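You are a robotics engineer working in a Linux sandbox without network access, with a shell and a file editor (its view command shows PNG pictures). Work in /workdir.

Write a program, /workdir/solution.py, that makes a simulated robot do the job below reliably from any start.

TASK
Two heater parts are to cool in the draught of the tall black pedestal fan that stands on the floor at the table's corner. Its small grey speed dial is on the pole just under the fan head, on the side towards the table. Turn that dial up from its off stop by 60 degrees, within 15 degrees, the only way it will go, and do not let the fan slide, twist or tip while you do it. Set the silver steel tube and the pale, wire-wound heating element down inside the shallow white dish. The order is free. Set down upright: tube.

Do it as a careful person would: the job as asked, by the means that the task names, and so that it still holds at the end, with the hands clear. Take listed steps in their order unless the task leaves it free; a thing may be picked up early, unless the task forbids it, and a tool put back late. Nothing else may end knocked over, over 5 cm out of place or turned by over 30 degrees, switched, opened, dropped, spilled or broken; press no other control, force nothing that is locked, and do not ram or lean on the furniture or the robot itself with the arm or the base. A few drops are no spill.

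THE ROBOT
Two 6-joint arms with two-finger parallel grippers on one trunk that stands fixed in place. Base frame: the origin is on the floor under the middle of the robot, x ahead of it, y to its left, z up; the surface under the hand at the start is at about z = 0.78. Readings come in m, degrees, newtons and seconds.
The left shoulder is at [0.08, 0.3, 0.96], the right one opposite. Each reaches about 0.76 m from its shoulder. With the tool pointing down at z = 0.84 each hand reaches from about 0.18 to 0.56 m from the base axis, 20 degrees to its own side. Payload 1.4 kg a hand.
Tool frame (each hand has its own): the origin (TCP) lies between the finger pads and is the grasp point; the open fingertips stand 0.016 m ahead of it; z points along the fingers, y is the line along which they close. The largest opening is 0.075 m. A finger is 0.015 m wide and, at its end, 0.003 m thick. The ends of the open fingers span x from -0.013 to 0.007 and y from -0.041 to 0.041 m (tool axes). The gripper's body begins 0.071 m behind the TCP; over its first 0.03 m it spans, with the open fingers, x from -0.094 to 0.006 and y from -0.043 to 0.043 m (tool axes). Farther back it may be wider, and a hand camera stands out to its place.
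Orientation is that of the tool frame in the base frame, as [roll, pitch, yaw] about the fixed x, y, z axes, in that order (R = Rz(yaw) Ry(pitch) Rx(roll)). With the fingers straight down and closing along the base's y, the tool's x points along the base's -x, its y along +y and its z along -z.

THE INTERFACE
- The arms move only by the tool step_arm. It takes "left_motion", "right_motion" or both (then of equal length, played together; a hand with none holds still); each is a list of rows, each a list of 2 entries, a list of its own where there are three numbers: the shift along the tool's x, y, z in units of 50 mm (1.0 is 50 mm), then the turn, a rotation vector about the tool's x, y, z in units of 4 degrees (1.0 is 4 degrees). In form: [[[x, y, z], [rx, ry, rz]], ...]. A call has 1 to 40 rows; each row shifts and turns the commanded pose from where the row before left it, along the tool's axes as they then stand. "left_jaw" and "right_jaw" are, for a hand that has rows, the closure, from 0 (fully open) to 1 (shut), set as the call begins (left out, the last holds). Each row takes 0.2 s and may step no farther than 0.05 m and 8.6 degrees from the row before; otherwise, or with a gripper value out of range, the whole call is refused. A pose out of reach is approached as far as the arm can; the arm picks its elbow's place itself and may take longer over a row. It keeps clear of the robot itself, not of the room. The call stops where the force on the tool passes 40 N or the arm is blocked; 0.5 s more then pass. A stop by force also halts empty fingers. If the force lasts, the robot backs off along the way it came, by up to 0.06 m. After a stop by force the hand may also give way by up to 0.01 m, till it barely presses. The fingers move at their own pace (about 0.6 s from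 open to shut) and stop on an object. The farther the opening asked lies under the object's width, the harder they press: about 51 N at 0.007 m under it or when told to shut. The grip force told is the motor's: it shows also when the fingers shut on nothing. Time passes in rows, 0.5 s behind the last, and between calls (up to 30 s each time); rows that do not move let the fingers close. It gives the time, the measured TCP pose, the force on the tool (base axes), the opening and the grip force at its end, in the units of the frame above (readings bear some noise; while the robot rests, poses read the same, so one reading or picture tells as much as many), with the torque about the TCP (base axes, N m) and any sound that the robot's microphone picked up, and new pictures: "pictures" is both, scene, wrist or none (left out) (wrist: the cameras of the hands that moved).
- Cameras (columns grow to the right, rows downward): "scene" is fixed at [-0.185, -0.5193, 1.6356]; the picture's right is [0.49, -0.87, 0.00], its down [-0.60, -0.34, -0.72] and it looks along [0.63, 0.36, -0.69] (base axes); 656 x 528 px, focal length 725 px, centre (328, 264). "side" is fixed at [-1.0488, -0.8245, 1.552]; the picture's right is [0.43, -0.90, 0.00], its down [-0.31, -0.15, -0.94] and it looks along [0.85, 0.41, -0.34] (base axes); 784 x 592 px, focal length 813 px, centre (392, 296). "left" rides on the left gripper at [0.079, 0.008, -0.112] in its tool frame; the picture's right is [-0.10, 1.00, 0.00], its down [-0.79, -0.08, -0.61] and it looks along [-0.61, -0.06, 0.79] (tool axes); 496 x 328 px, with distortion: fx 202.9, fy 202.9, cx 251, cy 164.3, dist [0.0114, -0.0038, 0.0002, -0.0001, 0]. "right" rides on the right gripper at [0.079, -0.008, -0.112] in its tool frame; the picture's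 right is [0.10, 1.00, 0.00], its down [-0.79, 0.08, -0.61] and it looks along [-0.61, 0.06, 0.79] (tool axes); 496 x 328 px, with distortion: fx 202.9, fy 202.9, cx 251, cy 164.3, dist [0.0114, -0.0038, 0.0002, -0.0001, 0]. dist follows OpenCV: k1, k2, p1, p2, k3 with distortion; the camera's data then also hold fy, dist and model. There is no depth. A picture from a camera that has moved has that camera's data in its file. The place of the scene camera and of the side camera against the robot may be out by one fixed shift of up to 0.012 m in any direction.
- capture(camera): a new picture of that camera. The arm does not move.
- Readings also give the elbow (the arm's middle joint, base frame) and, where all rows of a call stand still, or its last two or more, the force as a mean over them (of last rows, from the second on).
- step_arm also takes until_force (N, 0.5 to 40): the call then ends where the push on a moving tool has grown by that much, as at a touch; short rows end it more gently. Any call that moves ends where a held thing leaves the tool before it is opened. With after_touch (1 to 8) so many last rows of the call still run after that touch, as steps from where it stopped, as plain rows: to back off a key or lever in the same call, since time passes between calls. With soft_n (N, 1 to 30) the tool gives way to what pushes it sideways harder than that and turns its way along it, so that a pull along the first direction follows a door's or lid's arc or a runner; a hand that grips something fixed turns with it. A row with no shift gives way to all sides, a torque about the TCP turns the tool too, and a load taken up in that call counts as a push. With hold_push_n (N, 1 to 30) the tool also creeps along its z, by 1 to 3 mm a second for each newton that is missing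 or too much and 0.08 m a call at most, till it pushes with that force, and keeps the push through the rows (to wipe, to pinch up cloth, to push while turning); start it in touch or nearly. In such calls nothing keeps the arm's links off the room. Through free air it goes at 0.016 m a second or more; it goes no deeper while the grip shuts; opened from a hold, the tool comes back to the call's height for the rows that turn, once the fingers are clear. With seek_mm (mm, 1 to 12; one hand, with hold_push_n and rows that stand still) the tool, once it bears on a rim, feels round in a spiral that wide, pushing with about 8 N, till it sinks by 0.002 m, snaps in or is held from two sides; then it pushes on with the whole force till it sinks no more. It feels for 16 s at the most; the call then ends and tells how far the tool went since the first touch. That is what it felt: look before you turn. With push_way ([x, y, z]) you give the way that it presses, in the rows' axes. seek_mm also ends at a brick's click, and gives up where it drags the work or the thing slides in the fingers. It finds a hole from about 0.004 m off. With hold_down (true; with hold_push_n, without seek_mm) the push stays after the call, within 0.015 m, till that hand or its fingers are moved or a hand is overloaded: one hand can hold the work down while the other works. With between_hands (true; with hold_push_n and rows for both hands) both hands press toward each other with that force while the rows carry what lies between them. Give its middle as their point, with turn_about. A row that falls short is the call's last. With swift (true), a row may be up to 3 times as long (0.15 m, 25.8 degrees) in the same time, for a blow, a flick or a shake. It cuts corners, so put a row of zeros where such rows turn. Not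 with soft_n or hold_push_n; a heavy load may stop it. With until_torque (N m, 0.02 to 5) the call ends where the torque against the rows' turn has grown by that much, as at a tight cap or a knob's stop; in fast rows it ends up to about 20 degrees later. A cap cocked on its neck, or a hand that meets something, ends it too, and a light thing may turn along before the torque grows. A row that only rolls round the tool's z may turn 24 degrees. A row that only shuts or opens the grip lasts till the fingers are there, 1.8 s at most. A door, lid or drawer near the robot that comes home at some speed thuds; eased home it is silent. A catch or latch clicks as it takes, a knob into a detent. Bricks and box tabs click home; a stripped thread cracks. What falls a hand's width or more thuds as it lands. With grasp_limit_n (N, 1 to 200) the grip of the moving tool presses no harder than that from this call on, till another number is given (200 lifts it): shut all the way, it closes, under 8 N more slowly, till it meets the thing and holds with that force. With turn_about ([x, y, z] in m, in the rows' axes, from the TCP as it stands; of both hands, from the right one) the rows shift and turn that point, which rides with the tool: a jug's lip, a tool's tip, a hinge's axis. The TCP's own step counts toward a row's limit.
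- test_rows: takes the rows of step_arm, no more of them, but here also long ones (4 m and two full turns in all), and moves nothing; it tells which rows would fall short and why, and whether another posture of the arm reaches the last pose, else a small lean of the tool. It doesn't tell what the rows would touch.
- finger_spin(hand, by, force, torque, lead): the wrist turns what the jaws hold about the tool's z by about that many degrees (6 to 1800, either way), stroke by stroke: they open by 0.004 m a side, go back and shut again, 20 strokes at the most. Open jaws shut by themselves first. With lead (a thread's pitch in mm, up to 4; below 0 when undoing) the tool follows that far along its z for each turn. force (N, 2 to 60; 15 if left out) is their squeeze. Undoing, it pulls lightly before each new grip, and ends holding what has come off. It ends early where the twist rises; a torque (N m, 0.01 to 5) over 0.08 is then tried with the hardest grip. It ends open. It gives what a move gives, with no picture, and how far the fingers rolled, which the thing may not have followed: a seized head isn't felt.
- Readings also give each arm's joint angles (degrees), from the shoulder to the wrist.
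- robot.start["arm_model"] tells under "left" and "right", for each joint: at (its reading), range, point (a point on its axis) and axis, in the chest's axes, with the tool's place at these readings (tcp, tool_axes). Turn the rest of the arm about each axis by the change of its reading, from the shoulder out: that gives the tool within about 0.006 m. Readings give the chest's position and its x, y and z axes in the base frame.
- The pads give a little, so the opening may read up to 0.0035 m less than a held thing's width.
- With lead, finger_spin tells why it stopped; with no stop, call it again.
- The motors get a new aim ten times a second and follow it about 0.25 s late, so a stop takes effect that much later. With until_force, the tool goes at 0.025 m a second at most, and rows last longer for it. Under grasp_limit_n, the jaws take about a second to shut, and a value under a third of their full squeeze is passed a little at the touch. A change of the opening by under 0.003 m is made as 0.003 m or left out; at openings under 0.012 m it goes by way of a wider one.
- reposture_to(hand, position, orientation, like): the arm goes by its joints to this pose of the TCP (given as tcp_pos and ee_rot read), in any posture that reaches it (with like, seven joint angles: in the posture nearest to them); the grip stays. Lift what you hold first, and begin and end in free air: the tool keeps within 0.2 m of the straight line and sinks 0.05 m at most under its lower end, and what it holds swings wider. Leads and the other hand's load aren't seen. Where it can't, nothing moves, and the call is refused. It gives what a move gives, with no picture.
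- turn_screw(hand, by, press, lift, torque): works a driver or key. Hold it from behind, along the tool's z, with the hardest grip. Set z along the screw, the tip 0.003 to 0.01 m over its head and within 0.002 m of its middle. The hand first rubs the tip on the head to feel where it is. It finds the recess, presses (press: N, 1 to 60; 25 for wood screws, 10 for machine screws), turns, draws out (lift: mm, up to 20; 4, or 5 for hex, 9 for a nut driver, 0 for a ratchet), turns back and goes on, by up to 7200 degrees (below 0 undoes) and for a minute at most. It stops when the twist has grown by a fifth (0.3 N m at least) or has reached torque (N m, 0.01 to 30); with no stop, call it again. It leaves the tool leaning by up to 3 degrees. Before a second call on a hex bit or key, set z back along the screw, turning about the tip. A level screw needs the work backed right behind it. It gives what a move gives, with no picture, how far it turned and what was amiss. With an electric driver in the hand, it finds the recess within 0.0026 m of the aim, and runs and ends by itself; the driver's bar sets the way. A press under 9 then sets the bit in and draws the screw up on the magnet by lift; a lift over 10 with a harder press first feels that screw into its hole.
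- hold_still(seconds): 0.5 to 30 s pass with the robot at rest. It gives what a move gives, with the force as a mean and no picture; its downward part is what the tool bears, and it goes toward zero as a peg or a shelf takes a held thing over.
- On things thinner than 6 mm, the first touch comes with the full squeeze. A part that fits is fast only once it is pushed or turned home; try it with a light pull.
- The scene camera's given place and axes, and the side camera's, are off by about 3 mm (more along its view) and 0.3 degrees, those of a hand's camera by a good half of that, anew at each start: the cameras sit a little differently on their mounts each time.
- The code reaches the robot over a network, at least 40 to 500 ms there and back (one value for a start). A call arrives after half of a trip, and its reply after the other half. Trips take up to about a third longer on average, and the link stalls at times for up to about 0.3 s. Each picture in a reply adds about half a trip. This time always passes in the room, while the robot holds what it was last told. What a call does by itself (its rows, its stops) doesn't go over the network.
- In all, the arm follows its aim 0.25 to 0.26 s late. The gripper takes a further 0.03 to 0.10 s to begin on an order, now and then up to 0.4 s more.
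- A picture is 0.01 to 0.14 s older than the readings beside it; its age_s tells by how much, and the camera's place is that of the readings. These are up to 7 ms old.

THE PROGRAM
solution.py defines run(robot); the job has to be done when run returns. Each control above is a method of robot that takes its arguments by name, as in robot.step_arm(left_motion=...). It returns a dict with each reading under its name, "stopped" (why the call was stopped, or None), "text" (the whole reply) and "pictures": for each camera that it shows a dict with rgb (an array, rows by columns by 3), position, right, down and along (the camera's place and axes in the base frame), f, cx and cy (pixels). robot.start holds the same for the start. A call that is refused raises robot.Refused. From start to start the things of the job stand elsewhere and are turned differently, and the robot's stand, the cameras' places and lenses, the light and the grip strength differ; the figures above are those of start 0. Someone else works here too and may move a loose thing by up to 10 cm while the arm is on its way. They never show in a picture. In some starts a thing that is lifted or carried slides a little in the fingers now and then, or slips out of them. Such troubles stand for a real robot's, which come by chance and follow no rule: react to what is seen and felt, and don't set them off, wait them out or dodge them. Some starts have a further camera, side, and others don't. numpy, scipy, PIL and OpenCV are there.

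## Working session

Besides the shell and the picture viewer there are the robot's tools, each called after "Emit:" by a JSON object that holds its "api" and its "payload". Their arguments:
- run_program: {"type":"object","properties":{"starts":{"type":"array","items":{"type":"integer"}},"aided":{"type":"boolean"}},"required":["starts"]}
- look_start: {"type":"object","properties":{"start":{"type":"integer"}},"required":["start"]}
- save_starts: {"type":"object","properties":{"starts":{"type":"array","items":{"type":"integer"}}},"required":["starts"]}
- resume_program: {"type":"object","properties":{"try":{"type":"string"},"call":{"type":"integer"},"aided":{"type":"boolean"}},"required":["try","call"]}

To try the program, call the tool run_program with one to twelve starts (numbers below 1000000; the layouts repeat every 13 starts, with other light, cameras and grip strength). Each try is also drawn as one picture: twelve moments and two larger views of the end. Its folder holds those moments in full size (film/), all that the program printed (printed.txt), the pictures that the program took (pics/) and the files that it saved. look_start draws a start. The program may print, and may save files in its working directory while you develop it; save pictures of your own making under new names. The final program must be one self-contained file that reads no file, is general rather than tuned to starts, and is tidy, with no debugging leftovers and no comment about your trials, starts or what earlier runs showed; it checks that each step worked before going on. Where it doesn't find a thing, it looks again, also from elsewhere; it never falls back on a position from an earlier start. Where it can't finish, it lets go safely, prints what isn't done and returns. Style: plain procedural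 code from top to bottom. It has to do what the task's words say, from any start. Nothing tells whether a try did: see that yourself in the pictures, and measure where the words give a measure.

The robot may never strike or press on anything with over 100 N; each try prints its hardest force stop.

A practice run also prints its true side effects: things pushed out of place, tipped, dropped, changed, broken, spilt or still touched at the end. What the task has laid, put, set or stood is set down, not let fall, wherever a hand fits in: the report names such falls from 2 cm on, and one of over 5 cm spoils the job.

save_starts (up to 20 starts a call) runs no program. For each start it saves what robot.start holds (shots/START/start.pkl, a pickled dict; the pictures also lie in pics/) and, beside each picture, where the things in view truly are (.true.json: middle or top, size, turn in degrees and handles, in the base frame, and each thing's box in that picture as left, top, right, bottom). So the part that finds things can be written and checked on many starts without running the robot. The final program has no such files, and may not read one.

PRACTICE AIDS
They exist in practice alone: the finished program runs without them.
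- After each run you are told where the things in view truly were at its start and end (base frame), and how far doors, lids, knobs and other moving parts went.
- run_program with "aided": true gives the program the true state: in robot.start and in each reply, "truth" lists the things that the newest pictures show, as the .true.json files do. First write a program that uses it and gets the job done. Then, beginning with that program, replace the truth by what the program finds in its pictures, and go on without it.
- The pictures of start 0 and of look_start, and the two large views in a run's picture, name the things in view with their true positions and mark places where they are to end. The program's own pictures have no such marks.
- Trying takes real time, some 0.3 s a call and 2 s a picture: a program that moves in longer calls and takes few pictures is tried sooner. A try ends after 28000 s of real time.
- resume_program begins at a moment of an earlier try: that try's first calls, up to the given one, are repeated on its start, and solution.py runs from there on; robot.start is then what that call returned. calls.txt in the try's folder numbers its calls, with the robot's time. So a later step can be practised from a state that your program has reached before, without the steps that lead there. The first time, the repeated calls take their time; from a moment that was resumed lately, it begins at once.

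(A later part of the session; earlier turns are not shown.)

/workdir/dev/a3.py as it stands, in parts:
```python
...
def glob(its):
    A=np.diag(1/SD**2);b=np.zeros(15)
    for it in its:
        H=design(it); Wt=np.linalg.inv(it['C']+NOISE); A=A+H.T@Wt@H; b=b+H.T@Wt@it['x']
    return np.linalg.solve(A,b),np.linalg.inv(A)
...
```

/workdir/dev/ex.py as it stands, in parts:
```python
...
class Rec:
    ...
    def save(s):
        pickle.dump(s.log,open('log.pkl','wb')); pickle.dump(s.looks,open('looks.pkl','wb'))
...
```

Emit:
{"api": "run_program", "payload": {"starts": [141,142,143,144,145,146,147,148,149,150,151,152]}}

```text
start 141: the program ran to its end; ended at 283 s after 105 calls; force stops 0; side effects: none; picture: runs/071_start141/film.png
truly, at the start (base frame, m): second line fan speed dial middle [0.623, 0.06, 0.955], turned to 0.0 degrees (shut 0.0, open 180.0); returned heating element middle [0.436, -0.466, 0.795], turned 31.0 degrees; counting dish top [0.655, -0.44, 0.784], turned 7.0 degrees; sample heater tube middle [0.315, -0.493, 0.827], turned 134.0 degrees; counting dish middle [0.655, -0.44, 0.797], turned 7.0 degrees
truly, at the end (base frame, m): second line fan speed dial middle [0.623, 0.06, 0.955], turned to 59.9 degrees (shut 0.0, open 180.0); returned heating element middle [0.674, -0.434, 0.799], turned -24.0 degrees; counting dish top [0.655, -0.44, 0.784], turned 7.0 degrees; sample heater tube middle [0.617, -0.474, 0.831], turned -166.0 degrees; counting dish middle [0.655, -0.44, 0.797], turned 7.0 degrees
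truly, parts that move: second line fan speed dial turns from 0 (shut) to 180 (open) degrees: 0 at the start, 0 to 59.9 on the way, 59.9 at the end; second line fan rotor turns from 0 (shut) to 360 (open) degrees: -0 at the start, -0 to 203418 on the way, 203418 at the end; second line fan head turns from -12 (shut) to 16 (open) degrees: 0.1 at the start, 0.1 to 0.7 on the way, 0.7 at the end
Done: both parts are in the dish and the dial is turned up.

start 142: the program ran to its end; ended at 257 s after 98 calls; force stops 0; side effects: none; picture: runs/071_start142/film.png
truly, at the start (base frame, m): second line fan speed dial middle [0.773, 0.31, 0.955], turned to 0.0 degrees (shut 0.0, open 180.0); returned heating element middle [0.562, -0.087, 0.795], turned -167.0 degrees; counting dish top [0.76, -0.25, 0.784], turned -99.0 degrees; sample heater tube middle [0.531, -0.153, 0.827], turned -27.0 degrees; counting dish middle [0.76, -0.25, 0.797], turned -99.0 degrees
truly, at the end (base frame, m): second line fan speed dial middle [0.773, 0.31, 0.955], turned to 59.8 degrees (shut 0.0, open 180.0); returned heating element middle [0.759, -0.286, 0.799], turned 171.0 degrees; counting dish top [0.76, -0.25, 0.784], turned -99.0 degrees; sample heater tube middle [0.765, -0.202, 0.831], turned -74.0 degrees; counting dish middle [0.76, -0.25, 0.797], turned -99.0 degrees
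truly, parts that move: second line fan speed dial turns from 0 (shut) to 180 (open) degrees: 0 at the start, 0 to 61.7 on the way, 59.8 at the end; second line fan head turns from -12 (shut) to 16 (open) degrees: 0.1 at the start, 0.1 to 0.7 on the way, 0.7 at the end; second line fan rotor turns from 0 (shut) to 360 (open) degrees: -0 at the start, -0 to 125703 on the way, 125703 at the end
Done: both parts are in the dish and the dial is turned up.

start 143: the program ran to its end; ended at 297 s after 106 calls; force stops 0; side effects: none; picture: runs/071_start143/film.png
truly, at the start (base frame, m): second line fan speed dial middle [0.623, 0.11, 0.955], turned to 0.0 degrees (shut 0.0, open 180.0); returned heating element middle [0.329, -0.287, 0.795], turned 2.0 degrees; counting dish top [0.539, -0.433, 0.784], turned 97.0 degrees; sample heater tube middle [0.292, -0.361, 0.827], turned 96.0 degrees; counting dish middle [0.539, -0.433, 0.797], turned 97.0 degrees
truly, at the end (base frame, m): second line fan speed dial middle [0.623, 0.11, 0.955], turned to 60.1 degrees (shut 0.0, open 180.0); returned heating element middle [0.543, -0.449, 0.799], turned -127.0 degrees; counting dish top [0.539, -0.433, 0.784], turned 97.0 degrees; sample heater tube middle [0.51, -0.39, 0.831], turned -111.0 degrees; counting dish middle [0.539, -0.433, 0.797], turned 97.0 degrees
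truly, parts that move: second line fan speed dial turns from 0 (shut) to 180 (open) degrees: 0 at the start, 0 to 61.9 on the way, 60.1 at the end; second line fan head turns from -12 (shut) to 16 (open) degrees: 0.1 at the start, 0.1 to 0.7 on the way, 0.7 at the end; second line fan rotor turns from 0 (shut) to 360 (open) degrees: -0 at the start, -0 to 134283 on the way, 134283 at the end
Done: both parts are in the dish and the dial is turned up.

start 144: the program ran to its end; ended at 348 s after 112 calls; force stops 0; side effects: none; picture: runs/071_start144/film.png
truly, at the start (base frame, m): second line fan speed dial middle [0.573, 0.01, 0.955], turned to 0.0 degrees (shut 0.0, open 180.0); returned heating element middle [0.319, -0.424, 0.795], turned 7.0 degrees; counting dish top [0.752, -0.483, 0.784], turned 166.0 degrees; sample heater tube middle [0.421, -0.545, 0.827], turned -158.0 degrees; counting dish middle [0.752, -0.483, 0.797], turned 166.0 degrees
truly, at the end (base frame, m): second line fan speed dial middle [0.573, 0.01, 0.955], turned to 60.1 degrees (shut 0.0, open 180.0); returned heating element middle [0.743, -0.462, 0.799], turned -15.0 degrees; counting dish top [0.752, -0.483, 0.784], turned 166.0 degrees; sample heater tube middle [0.7, -0.503, 0.831], turned -104.0 degrees; counting dish middle [0.752, -0.483, 0.797], turned 166.0 degrees
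truly, parts that move: second line fan speed dial turns from 0 (shut) to 180 (open) degrees: 0 at the start, 0 to 61.7 on the way, 60.1 at the end; second line fan rotor turns from 0 (shut) to 360 (open) degrees: -0 at the start, -0 to 197148 on the way, 197148 at the end; second line fan head turns from -12 (shut) to 16 (open) degrees: 0.1 at the start, 0.1 to 0.7 on the way, 0.7 at the end
Done: both parts are in the dish and the dial is turned up.

start 145: the program ran to its end; ended at 273 s after 100 calls; force stops 0; side effects: none; picture: runs/071_start145/film.png
truly, at the start (base frame, m): second line fan speed dial middle [0.573, 0.11, 0.955], turned to 0.0 degrees (shut 0.0, open 180.0); returned heating element middle [0.354, -0.353, 0.795], turned 135.0 degrees; counting dish top [0.599, -0.406, 0.784], turned -97.0 degrees; sample heater tube middle [0.459, -0.402, 0.827], turned -125.0 degrees; counting dish middle [0.599, -0.406, 0.797], turned -97.0 degrees
truly, at the end (base frame, m): second line fan speed dial middle [0.573, 0.11, 0.955], turned to 59.9 degrees (shut 0.0, open 180.0); returned heating element middle [0.606, -0.411, 0.799], turned 138.0 degrees; counting dish top [0.599, -0.406, 0.784], turned -97.0 degrees; sample heater tube middle [0.576, -0.445, 0.831], turned -150.0 degrees; counting dish middle [0.599, -0.406, 0.797], turned -97.0 degrees; second line fan rotor middle [0.651, -0.024, 1.167], turned to 214968.2 degrees (shut 0.0, open 360.0); second line fan head middle [0.641, -0.008, 1.167], turned to 0.9 degrees (shut -12.0, open 16.0)
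truly, parts that move: second line fan speed dial turns from 0 (shut) to 180 (open) degrees: 0 at the start, 0 to 59.9 on the way, 59.9 at the end; second line fan rotor turns from 0 (shut) to 360 (open) degrees: -0 at the start, -0 to 214968 on the way, 214968 at the end; second line fan head turns from -12 (shut) to 16 (open) degrees: 0.1 at the start, 0.1 to 0.9 on the way, 0.9 at the end
Done: both parts are in the dish and the dial is turned up.

start 146: the program ran to its end; ended at 288 s after 103 calls; force stops 0; side effects: none; picture: runs/071_start146/film.png
truly, at the start (base frame, m): second line fan speed dial middle [0.623, 0.16, 0.955], turned to 0.0 degrees (shut 0.0, open 180.0); returned heating element middle [0.313, -0.29, 0.795], turned -155.0 degrees; counting dish top [0.57, -0.314, 0.784], turned 52.0 degrees; sample heater tube middle [0.41, -0.373, 0.827], turned -169.0 degrees; counting dish middle [0.57, -0.314, 0.797], turned 52.0 degrees
truly, at the end (base frame, m): second line fan speed dial middle [0.623, 0.16, 0.955], turned to 59.9 degrees (shut 0.0, open 180.0); returned heating element middle [0.549, -0.314, 0.799], turned 69.0 degrees; counting dish top [0.57, -0.314, 0.784], turned 52.0 degrees; sample heater tube middle [0.627, -0.292, 0.831], turned -79.0 degrees; counting dish middle [0.57, -0.314, 0.797], turned 52.0 degrees
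truly, parts that move: second line fan speed dial turns from 0 (shut) to 180 (open) degrees: 0 at the start, 0 to 59.9 on the way, 59.9 at the end; second line fan rotor turns from 0 (shut) to 360 (open) degrees: -0 at the start, -0 to 191332 on the way, 191332 at the end; second line fan head turns from -12 (shut) to 16 (open) degrees: 0.1 at the start, 0.1 to 0.9 on the way, 0.9 at the end
Done: both parts are in the dish and the dial is turned up.

start 147: the program ran to its end; ended at 274 s after 100 calls; force stops 0; side effects: none; picture: runs/071_start147/film.png
truly, at the start (base frame, m): second line fan speed dial middle [0.623, 0.06, 0.955], turned to 0.0 degrees (shut 0.0, open 180.0); returned heating element middle [0.613, -0.339, 0.795], turned -10.0 degrees; counting dish top [0.672, -0.492, 0.784], turned -92.0 degrees; sample heater tube middle [0.441, -0.475, 0.827], turned 76.0 degrees; counting dish middle [0.672, -0.492, 0.797], turned -92.0 degrees
truly, at the end (base frame, m): second line fan speed dial middle [0.623, 0.06, 0.955], turned to 59.9 degrees (shut 0.0, open 180.0); returned heating element middle [0.679, -0.467, 0.799], turned -2.0 degrees; counting dish top [0.672, -0.492, 0.784], turned -92.0 degrees; sample heater tube middle [0.648, -0.536, 0.831], turned 124.0 degrees; counting dish middle [0.672, -0.492, 0.797], turned -92.0 degrees
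truly, parts that move: second line fan speed dial turns from 0 (shut) to 180 (open) degrees: 0 at the start, 0 to 59.9 on the way, 59.9 at the end; second line fan rotor turns from 0 (shut) to 360 (open) degrees: -0 at the start, -0 to 134366 on the way, 134366 at the end; second line fan head turns from -12 (shut) to 16 (open) degrees: 0.1 at the start, 0.1 to 0.7 on the way, 0.7 at the end
Done: both parts are in the dish and the dial is turned up.

start 148: the program ran to its end; ended at 446 s after 144 calls; force stops 0; side effects: none; picture: runs/071_start148/film.png
truly, at the start (base frame, m): second line fan speed dial middle [0.773, 0.31, 0.955], turned to 0.0 degrees (shut 0.0, open 180.0); returned heating element middle [0.595, -0.252, 0.795], turned 42.0 degrees; counting dish top [0.755, -0.187, 0.784], turned -105.0 degrees; sample heater tube middle [0.451, -0.307, 0.827], turned -74.0 degrees; counting dish middle [0.755, -0.187, 0.797], turned -105.0 degrees
truly, at the end (base frame, m): second line fan speed dial middle [0.773, 0.31, 0.955], turned to 59.8 degrees (shut 0.0, open 180.0); returned heating element middle [0.748, -0.218, 0.799], turned -178.0 degrees; counting dish top [0.755, -0.187, 0.784], turned -105.0 degrees; sample heater tube middle [0.745, -0.154, 0.831], turned -9.0 degrees; counting dish middle [0.755, -0.187, 0.797], turned -105.0 degrees
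truly, parts that move: second line fan speed dial turns from 0 (shut) to 180 (open) degrees: 0 at the start, 0 to 59.8 on the way, 59.8 at the end; second line fan head turns from -12 (shut) to 16 (open) degrees: 0.1 at the start, 0.1 to 0.7 on the way, 0.7 at the end; second line fan rotor turns from 0 (shut) to 360 (open) degrees: -0 at the start, -0 to 170501 on the way, 170501 at the end
Done: both parts are in the dish and the dial is turned up.

start 149: the program ran to its end; ended at 280 s after 107 calls; force stops 0; side effects: none; picture: runs/071_start149/film.png
truly, at the start (base frame, m): second line fan speed dial middle [0.624, -0.469, 0.955], turned to 0.0 degrees (shut 0.0, open 180.0); returned heating element middle [0.189, -0.627, 0.795], turned 18.0 degrees; counting dish top [0.339, -0.817, 0.784], turned -134.0 degrees; sample heater tube middle [0.134, -0.554, 0.827], turned -130.0 degrees; counting dish middle [0.339, -0.817, 0.797], turned -134.0 degrees
truly, at the end (base frame, m): second line fan speed dial middle [0.624, -0.469, 0.955], turned to 60.1 degrees (shut 0.0, open 180.0); returned heating element middle [0.364, -0.803, 0.799], turned 135.0 degrees; counting dish top [0.339, -0.817, 0.784], turned -134.0 degrees; sample heater tube middle [0.297, -0.834, 0.831], turned 159.0 degrees; counting dish middle [0.339, -0.817, 0.797], turned -134.0 degrees
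truly, parts that move: second line fan speed dial turns from 0 (shut) to 180 (open) degrees: 0 at the start, 0 to 61.6 on the way, 60.1 at the end; second line fan rotor turns from 0 (shut) to 360 (open) degrees: -0 at the start, -0 to 182834 on the way, 182834 at the end; second line fan head turns from -12 (shut) to 16 (open) degrees: 0.1 at the start, 0.1 to 0.8 on the way, 0.8 at the end
Done: both parts are in the dish and the dial is turned up.

start 150: the program ran to its end; ended at 267 s after 100 calls; force stops 0; side effects: none; picture: runs/071_start150/film.png
truly, at the start (base frame, m): second line fan speed dial middle [0.723, 0.16, 0.955], turned to 0.0 degrees (shut 0.0, open 180.0); returned heating element middle [0.564, -0.289, 0.795], turned 65.0 degrees; counting dish top [0.752, -0.4, 0.784], turned 34.0 degrees; sample heater tube middle [0.477, -0.392, 0.827], turned -32.0 degrees; counting dish middle [0.752, -0.4, 0.797], turned 34.0 degrees
truly, at the end (base frame, m): second line fan speed dial middle [0.723, 0.16, 0.955], turned to 60.1 degrees (shut 0.0, open 180.0); returned heating element middle [0.743, -0.413, 0.799], turned -11.0 degrees; counting dish top [0.752, -0.4, 0.784], turned 34.0 degrees; sample heater tube middle [0.774, -0.355, 0.831], turned -60.0 degrees; counting dish middle [0.752, -0.4, 0.797], turned 34.0 degrees
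truly, parts that move: second line fan speed dial turns from 0 (shut) to 180 (open) degrees: 0 at the start, 0 to 60.4 on the way, 60.1 at the end; second line fan head turns from -12 (shut) to 16 (open) degrees: 0.1 at the start, 0.1 to 0.7 on the way, 0.7 at the end; second line fan rotor turns from 0 (shut) to 360 (open) degrees: -0 at the start, -0 to 125951 on the way, 125951 at the end
Done: both parts are in the dish and the dial is turned up.

start 151: the program ran to its end; ended at 286 s after 99 calls; force stops 0; side effects: none; picture: runs/071_start151/film.png
truly, at the start (base frame, m): second line fan speed dial middle [0.673, 0.16, 0.955], turned to 0.0 degrees (shut 0.0, open 180.0); returned heating element middle [0.357, -0.251, 0.795], turned -175.0 degrees; counting dish top [0.61, -0.414, 0.784], turned 179.0 degrees; sample heater tube middle [0.386, -0.435, 0.827], turned -140.0 degrees; counting dish middle [0.61, -0.414, 0.797], turned 179.0 degrees
truly, at the end (base frame, m): second line fan speed dial middle [0.673, 0.16, 0.955], turned to 60.2 degrees (shut 0.0, open 180.0); returned heating element middle [0.588, -0.415, 0.799], turned 129.0 degrees; counting dish top [0.61, -0.414, 0.784], turned 179.0 degrees; sample heater tube middle [0.658, -0.392, 0.831], turned -62.0 degrees; counting dish middle [0.61, -0.414, 0.797], turned 179.0 degrees
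truly, parts that move: second line fan speed dial turns from 0 (shut) to 180 (open) degrees: 0 at the start, 0 to 60.8 on the way, 60.2 at the end; second line fan rotor turns from 0 (shut) to 360 (open) degrees: -0 at the start, -0 to 135067 on the way, 135067 at the end; second line fan head turns from -12 (shut) to 16 (open) degrees: 0.1 at the start, 0.1 to 0.7 on the way, 0.7 at the end
Done: both parts are in the dish and the dial is turned up.

start 152: the program ran to its end; ended at 278 s after 104 calls; force stops 0; side effects: none; picture: runs/071_start152/film.png
truly, at the start (base frame, m): second line fan speed dial middle [0.623, 0.06, 0.955], turned to 0.0 degrees (shut 0.0, open 180.0); returned heating element middle [0.436, -0.337, 0.795], turned 13.0 degrees; counting dish top [0.619, -0.423, 0.784], turned -120.0 degrees; sample heater tube middle [0.472, -0.46, 0.827], turned 127.0 degrees; counting dish middle [0.619, -0.423, 0.797], turned -120.0 degrees
truly, at the end (base frame, m): second line fan speed dial middle [0.623, 0.06, 0.955], turned to 60.2 degrees (shut 0.0, open 180.0); returned heating element middle [0.636, -0.403, 0.799], turned -30.0 degrees; counting dish top [0.619, -0.423, 0.784], turned -120.0 degrees; sample heater tube middle [0.585, -0.448, 0.831], turned 132.0 degrees; counting dish middle [0.619, -0.423, 0.797], turned -120.0 degrees
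truly, parts that move: second line fan speed dial turns from 0 (shut) to 180 (open) degrees: 0 at the start, 0 to 60.8 on the way, 60.2 at the end; second line fan rotor turns from 0 (shut) to 360 (open) degrees: -0 at the start, -0 to 189847 on the way, 189847 at the end; second line fan head turns from -12 (shut) to 16 (open) degrees: 0.1 at the start, 0.1 to 0.8 on the way, 0.8 at the end
Done: both parts are in the dish and the dial is turned up.
```

```bash
cd /workdir; python - <<'E'
import glob,re
from PIL import Image, ImageDraw
rows=[]
for run in ('071_start148','064_start135','064_start133','071_start144'):
    F=sorted(glob.glob(f'runs/{run}/pics/*_right.png'))[1:]
    print(run,len(F)); rows.append((run,F[:30]))
W,H,n=156,103,10
im=Image.new('RGB',(W*n,H*sum((len(F)+n-1)//n for _,F in rows))); y=0
for run,F in rows:
    for i,f in enumerate(F):
        p=Image.open(f).convert('RGB').resize((W,H)); ImageDraw.Draw(p).text((2,2),run[9:]+'/'+f[-13:-10],fill=(255,255,0),font_size=13)
        im.paste(p,((i%n)*W,y+(i//n)*H))
    y+=H*((len(F)+n-1)//n)
im.save('v/long.png')
E
python - <<'E'
import numpy as np
# dish x,y,yaw ; element x,y,yaw ; tube x,y  (true end states of starts 129-152)
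D=[(.76,-.25,-99,.755,-.288,170,.762,-.208),(.539,-.433,97,.543,-.444,-125,.508,-.39),(.752,-.483,166,.747,-.461,-13,.747,-.514),(.599,-.406,-97,.605,-.378,138,.579,-.442),(.57,-.314,52,.552,-.341,168,.585,-.272),(.672,-.492,-92,.679,-.47,-39,.657,-.534),(.755,-.187,-105,.745,-.222,-4,.747,-.14),(.339,-.817,-134,.364,-.794,136,.284,-.837),(.752,-.4,34,.74,-.413,-13,.775,-.359),(.608,-.417,179,.585,-.417,131,.658,-.394),(.619,-.423,-120,.638,-.401,-30,.588,-.447),(.553,-.425,8,.533,-.431,-38,.597,-.396),
(.655,-.44,7,.674,-.434,-24,.617,-.474),(.76,-.25,-99,.759,-.286,171,.765,-.202),(.539,-.433,97,.543,-.449,-127,.51,-.39),(.752,-.483,166,.743,-.462,-15,.7,-.503),(.599,-.406,-97,.606,-.411,138,.576,-.445),(.57,-.314,52,.549,-.314,69,.627,-.292),(.672,-.492,-92,.679,-.467,-2,.648,-.536),(.755,-.187,-105,.748,-.218,-178,.745,-.154),(.339,-.817,-134,.364,-.803,135,.297,-.834),(.752,-.4,34,.743,-.413,-11,.774,-.355),(.61,-.414,179,.588,-.415,129,.658,-.392),(.619,-.423,-120,.636,-.403,-30,.585,-.448)]
R=lambda a:np.array([[np.cos(np.radians(a)),-np.sin(np.radians(a))],[np.sin(np.radians(a)),np.cos(np.radians(a))]])
inner=np.array([.0855,.0655]); e=[];t=[]
for dx,dy,da,ex,ey,ea,tx,ty in D:
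    c=(np.array([[1,1],[1,-1],[-1,1],[-1,-1]])*[.05,.0155])@R(ea).T+[ex-dx,ey-dy]
    e.append((inner-abs(c@R(da))).min()); t.append((inner-abs(np.array([tx-dx,ty-dy])@R(da))).min()-.0195)
print('least gap to inner wall mm: element %.0f tube %.0f'%(1000*min(e),1000*min(t)))
E
cmp solution.py final_064.py && echo same
```

```text
071_start148 25
064_start135 20
064_start133 23
071_start144 22
least gap to inner wall mm: element 7 tube 13
same
```

View /workdir/v/long.png

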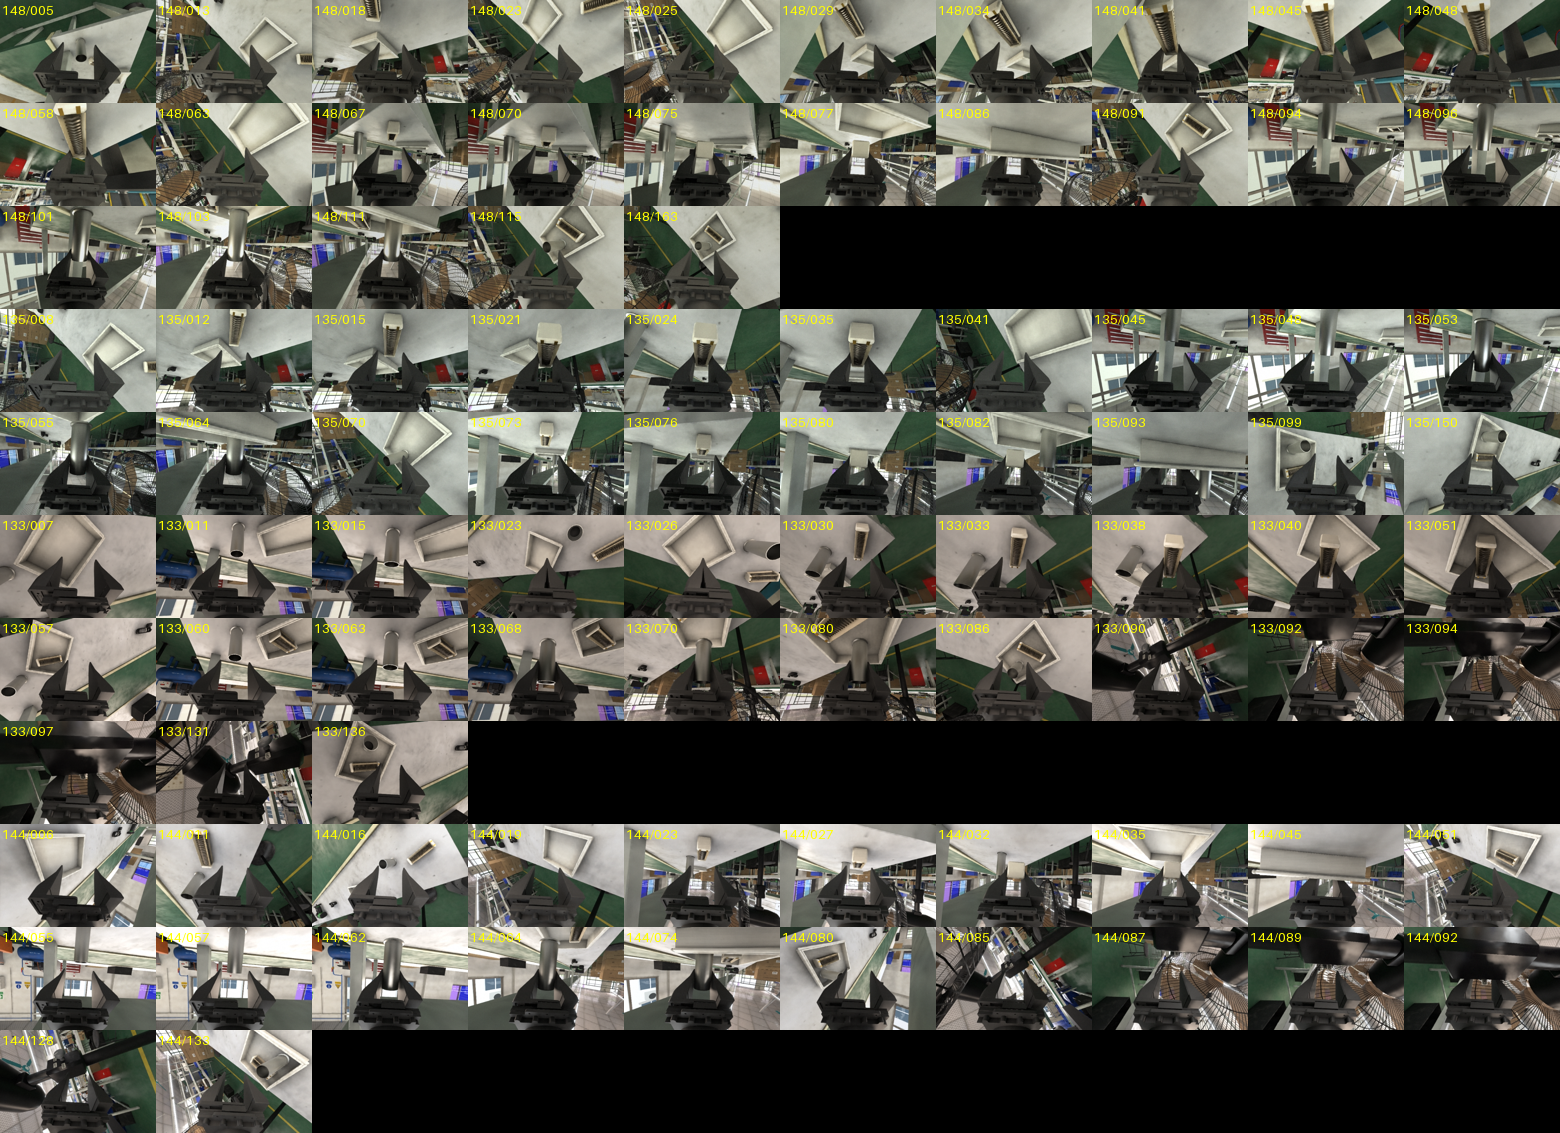

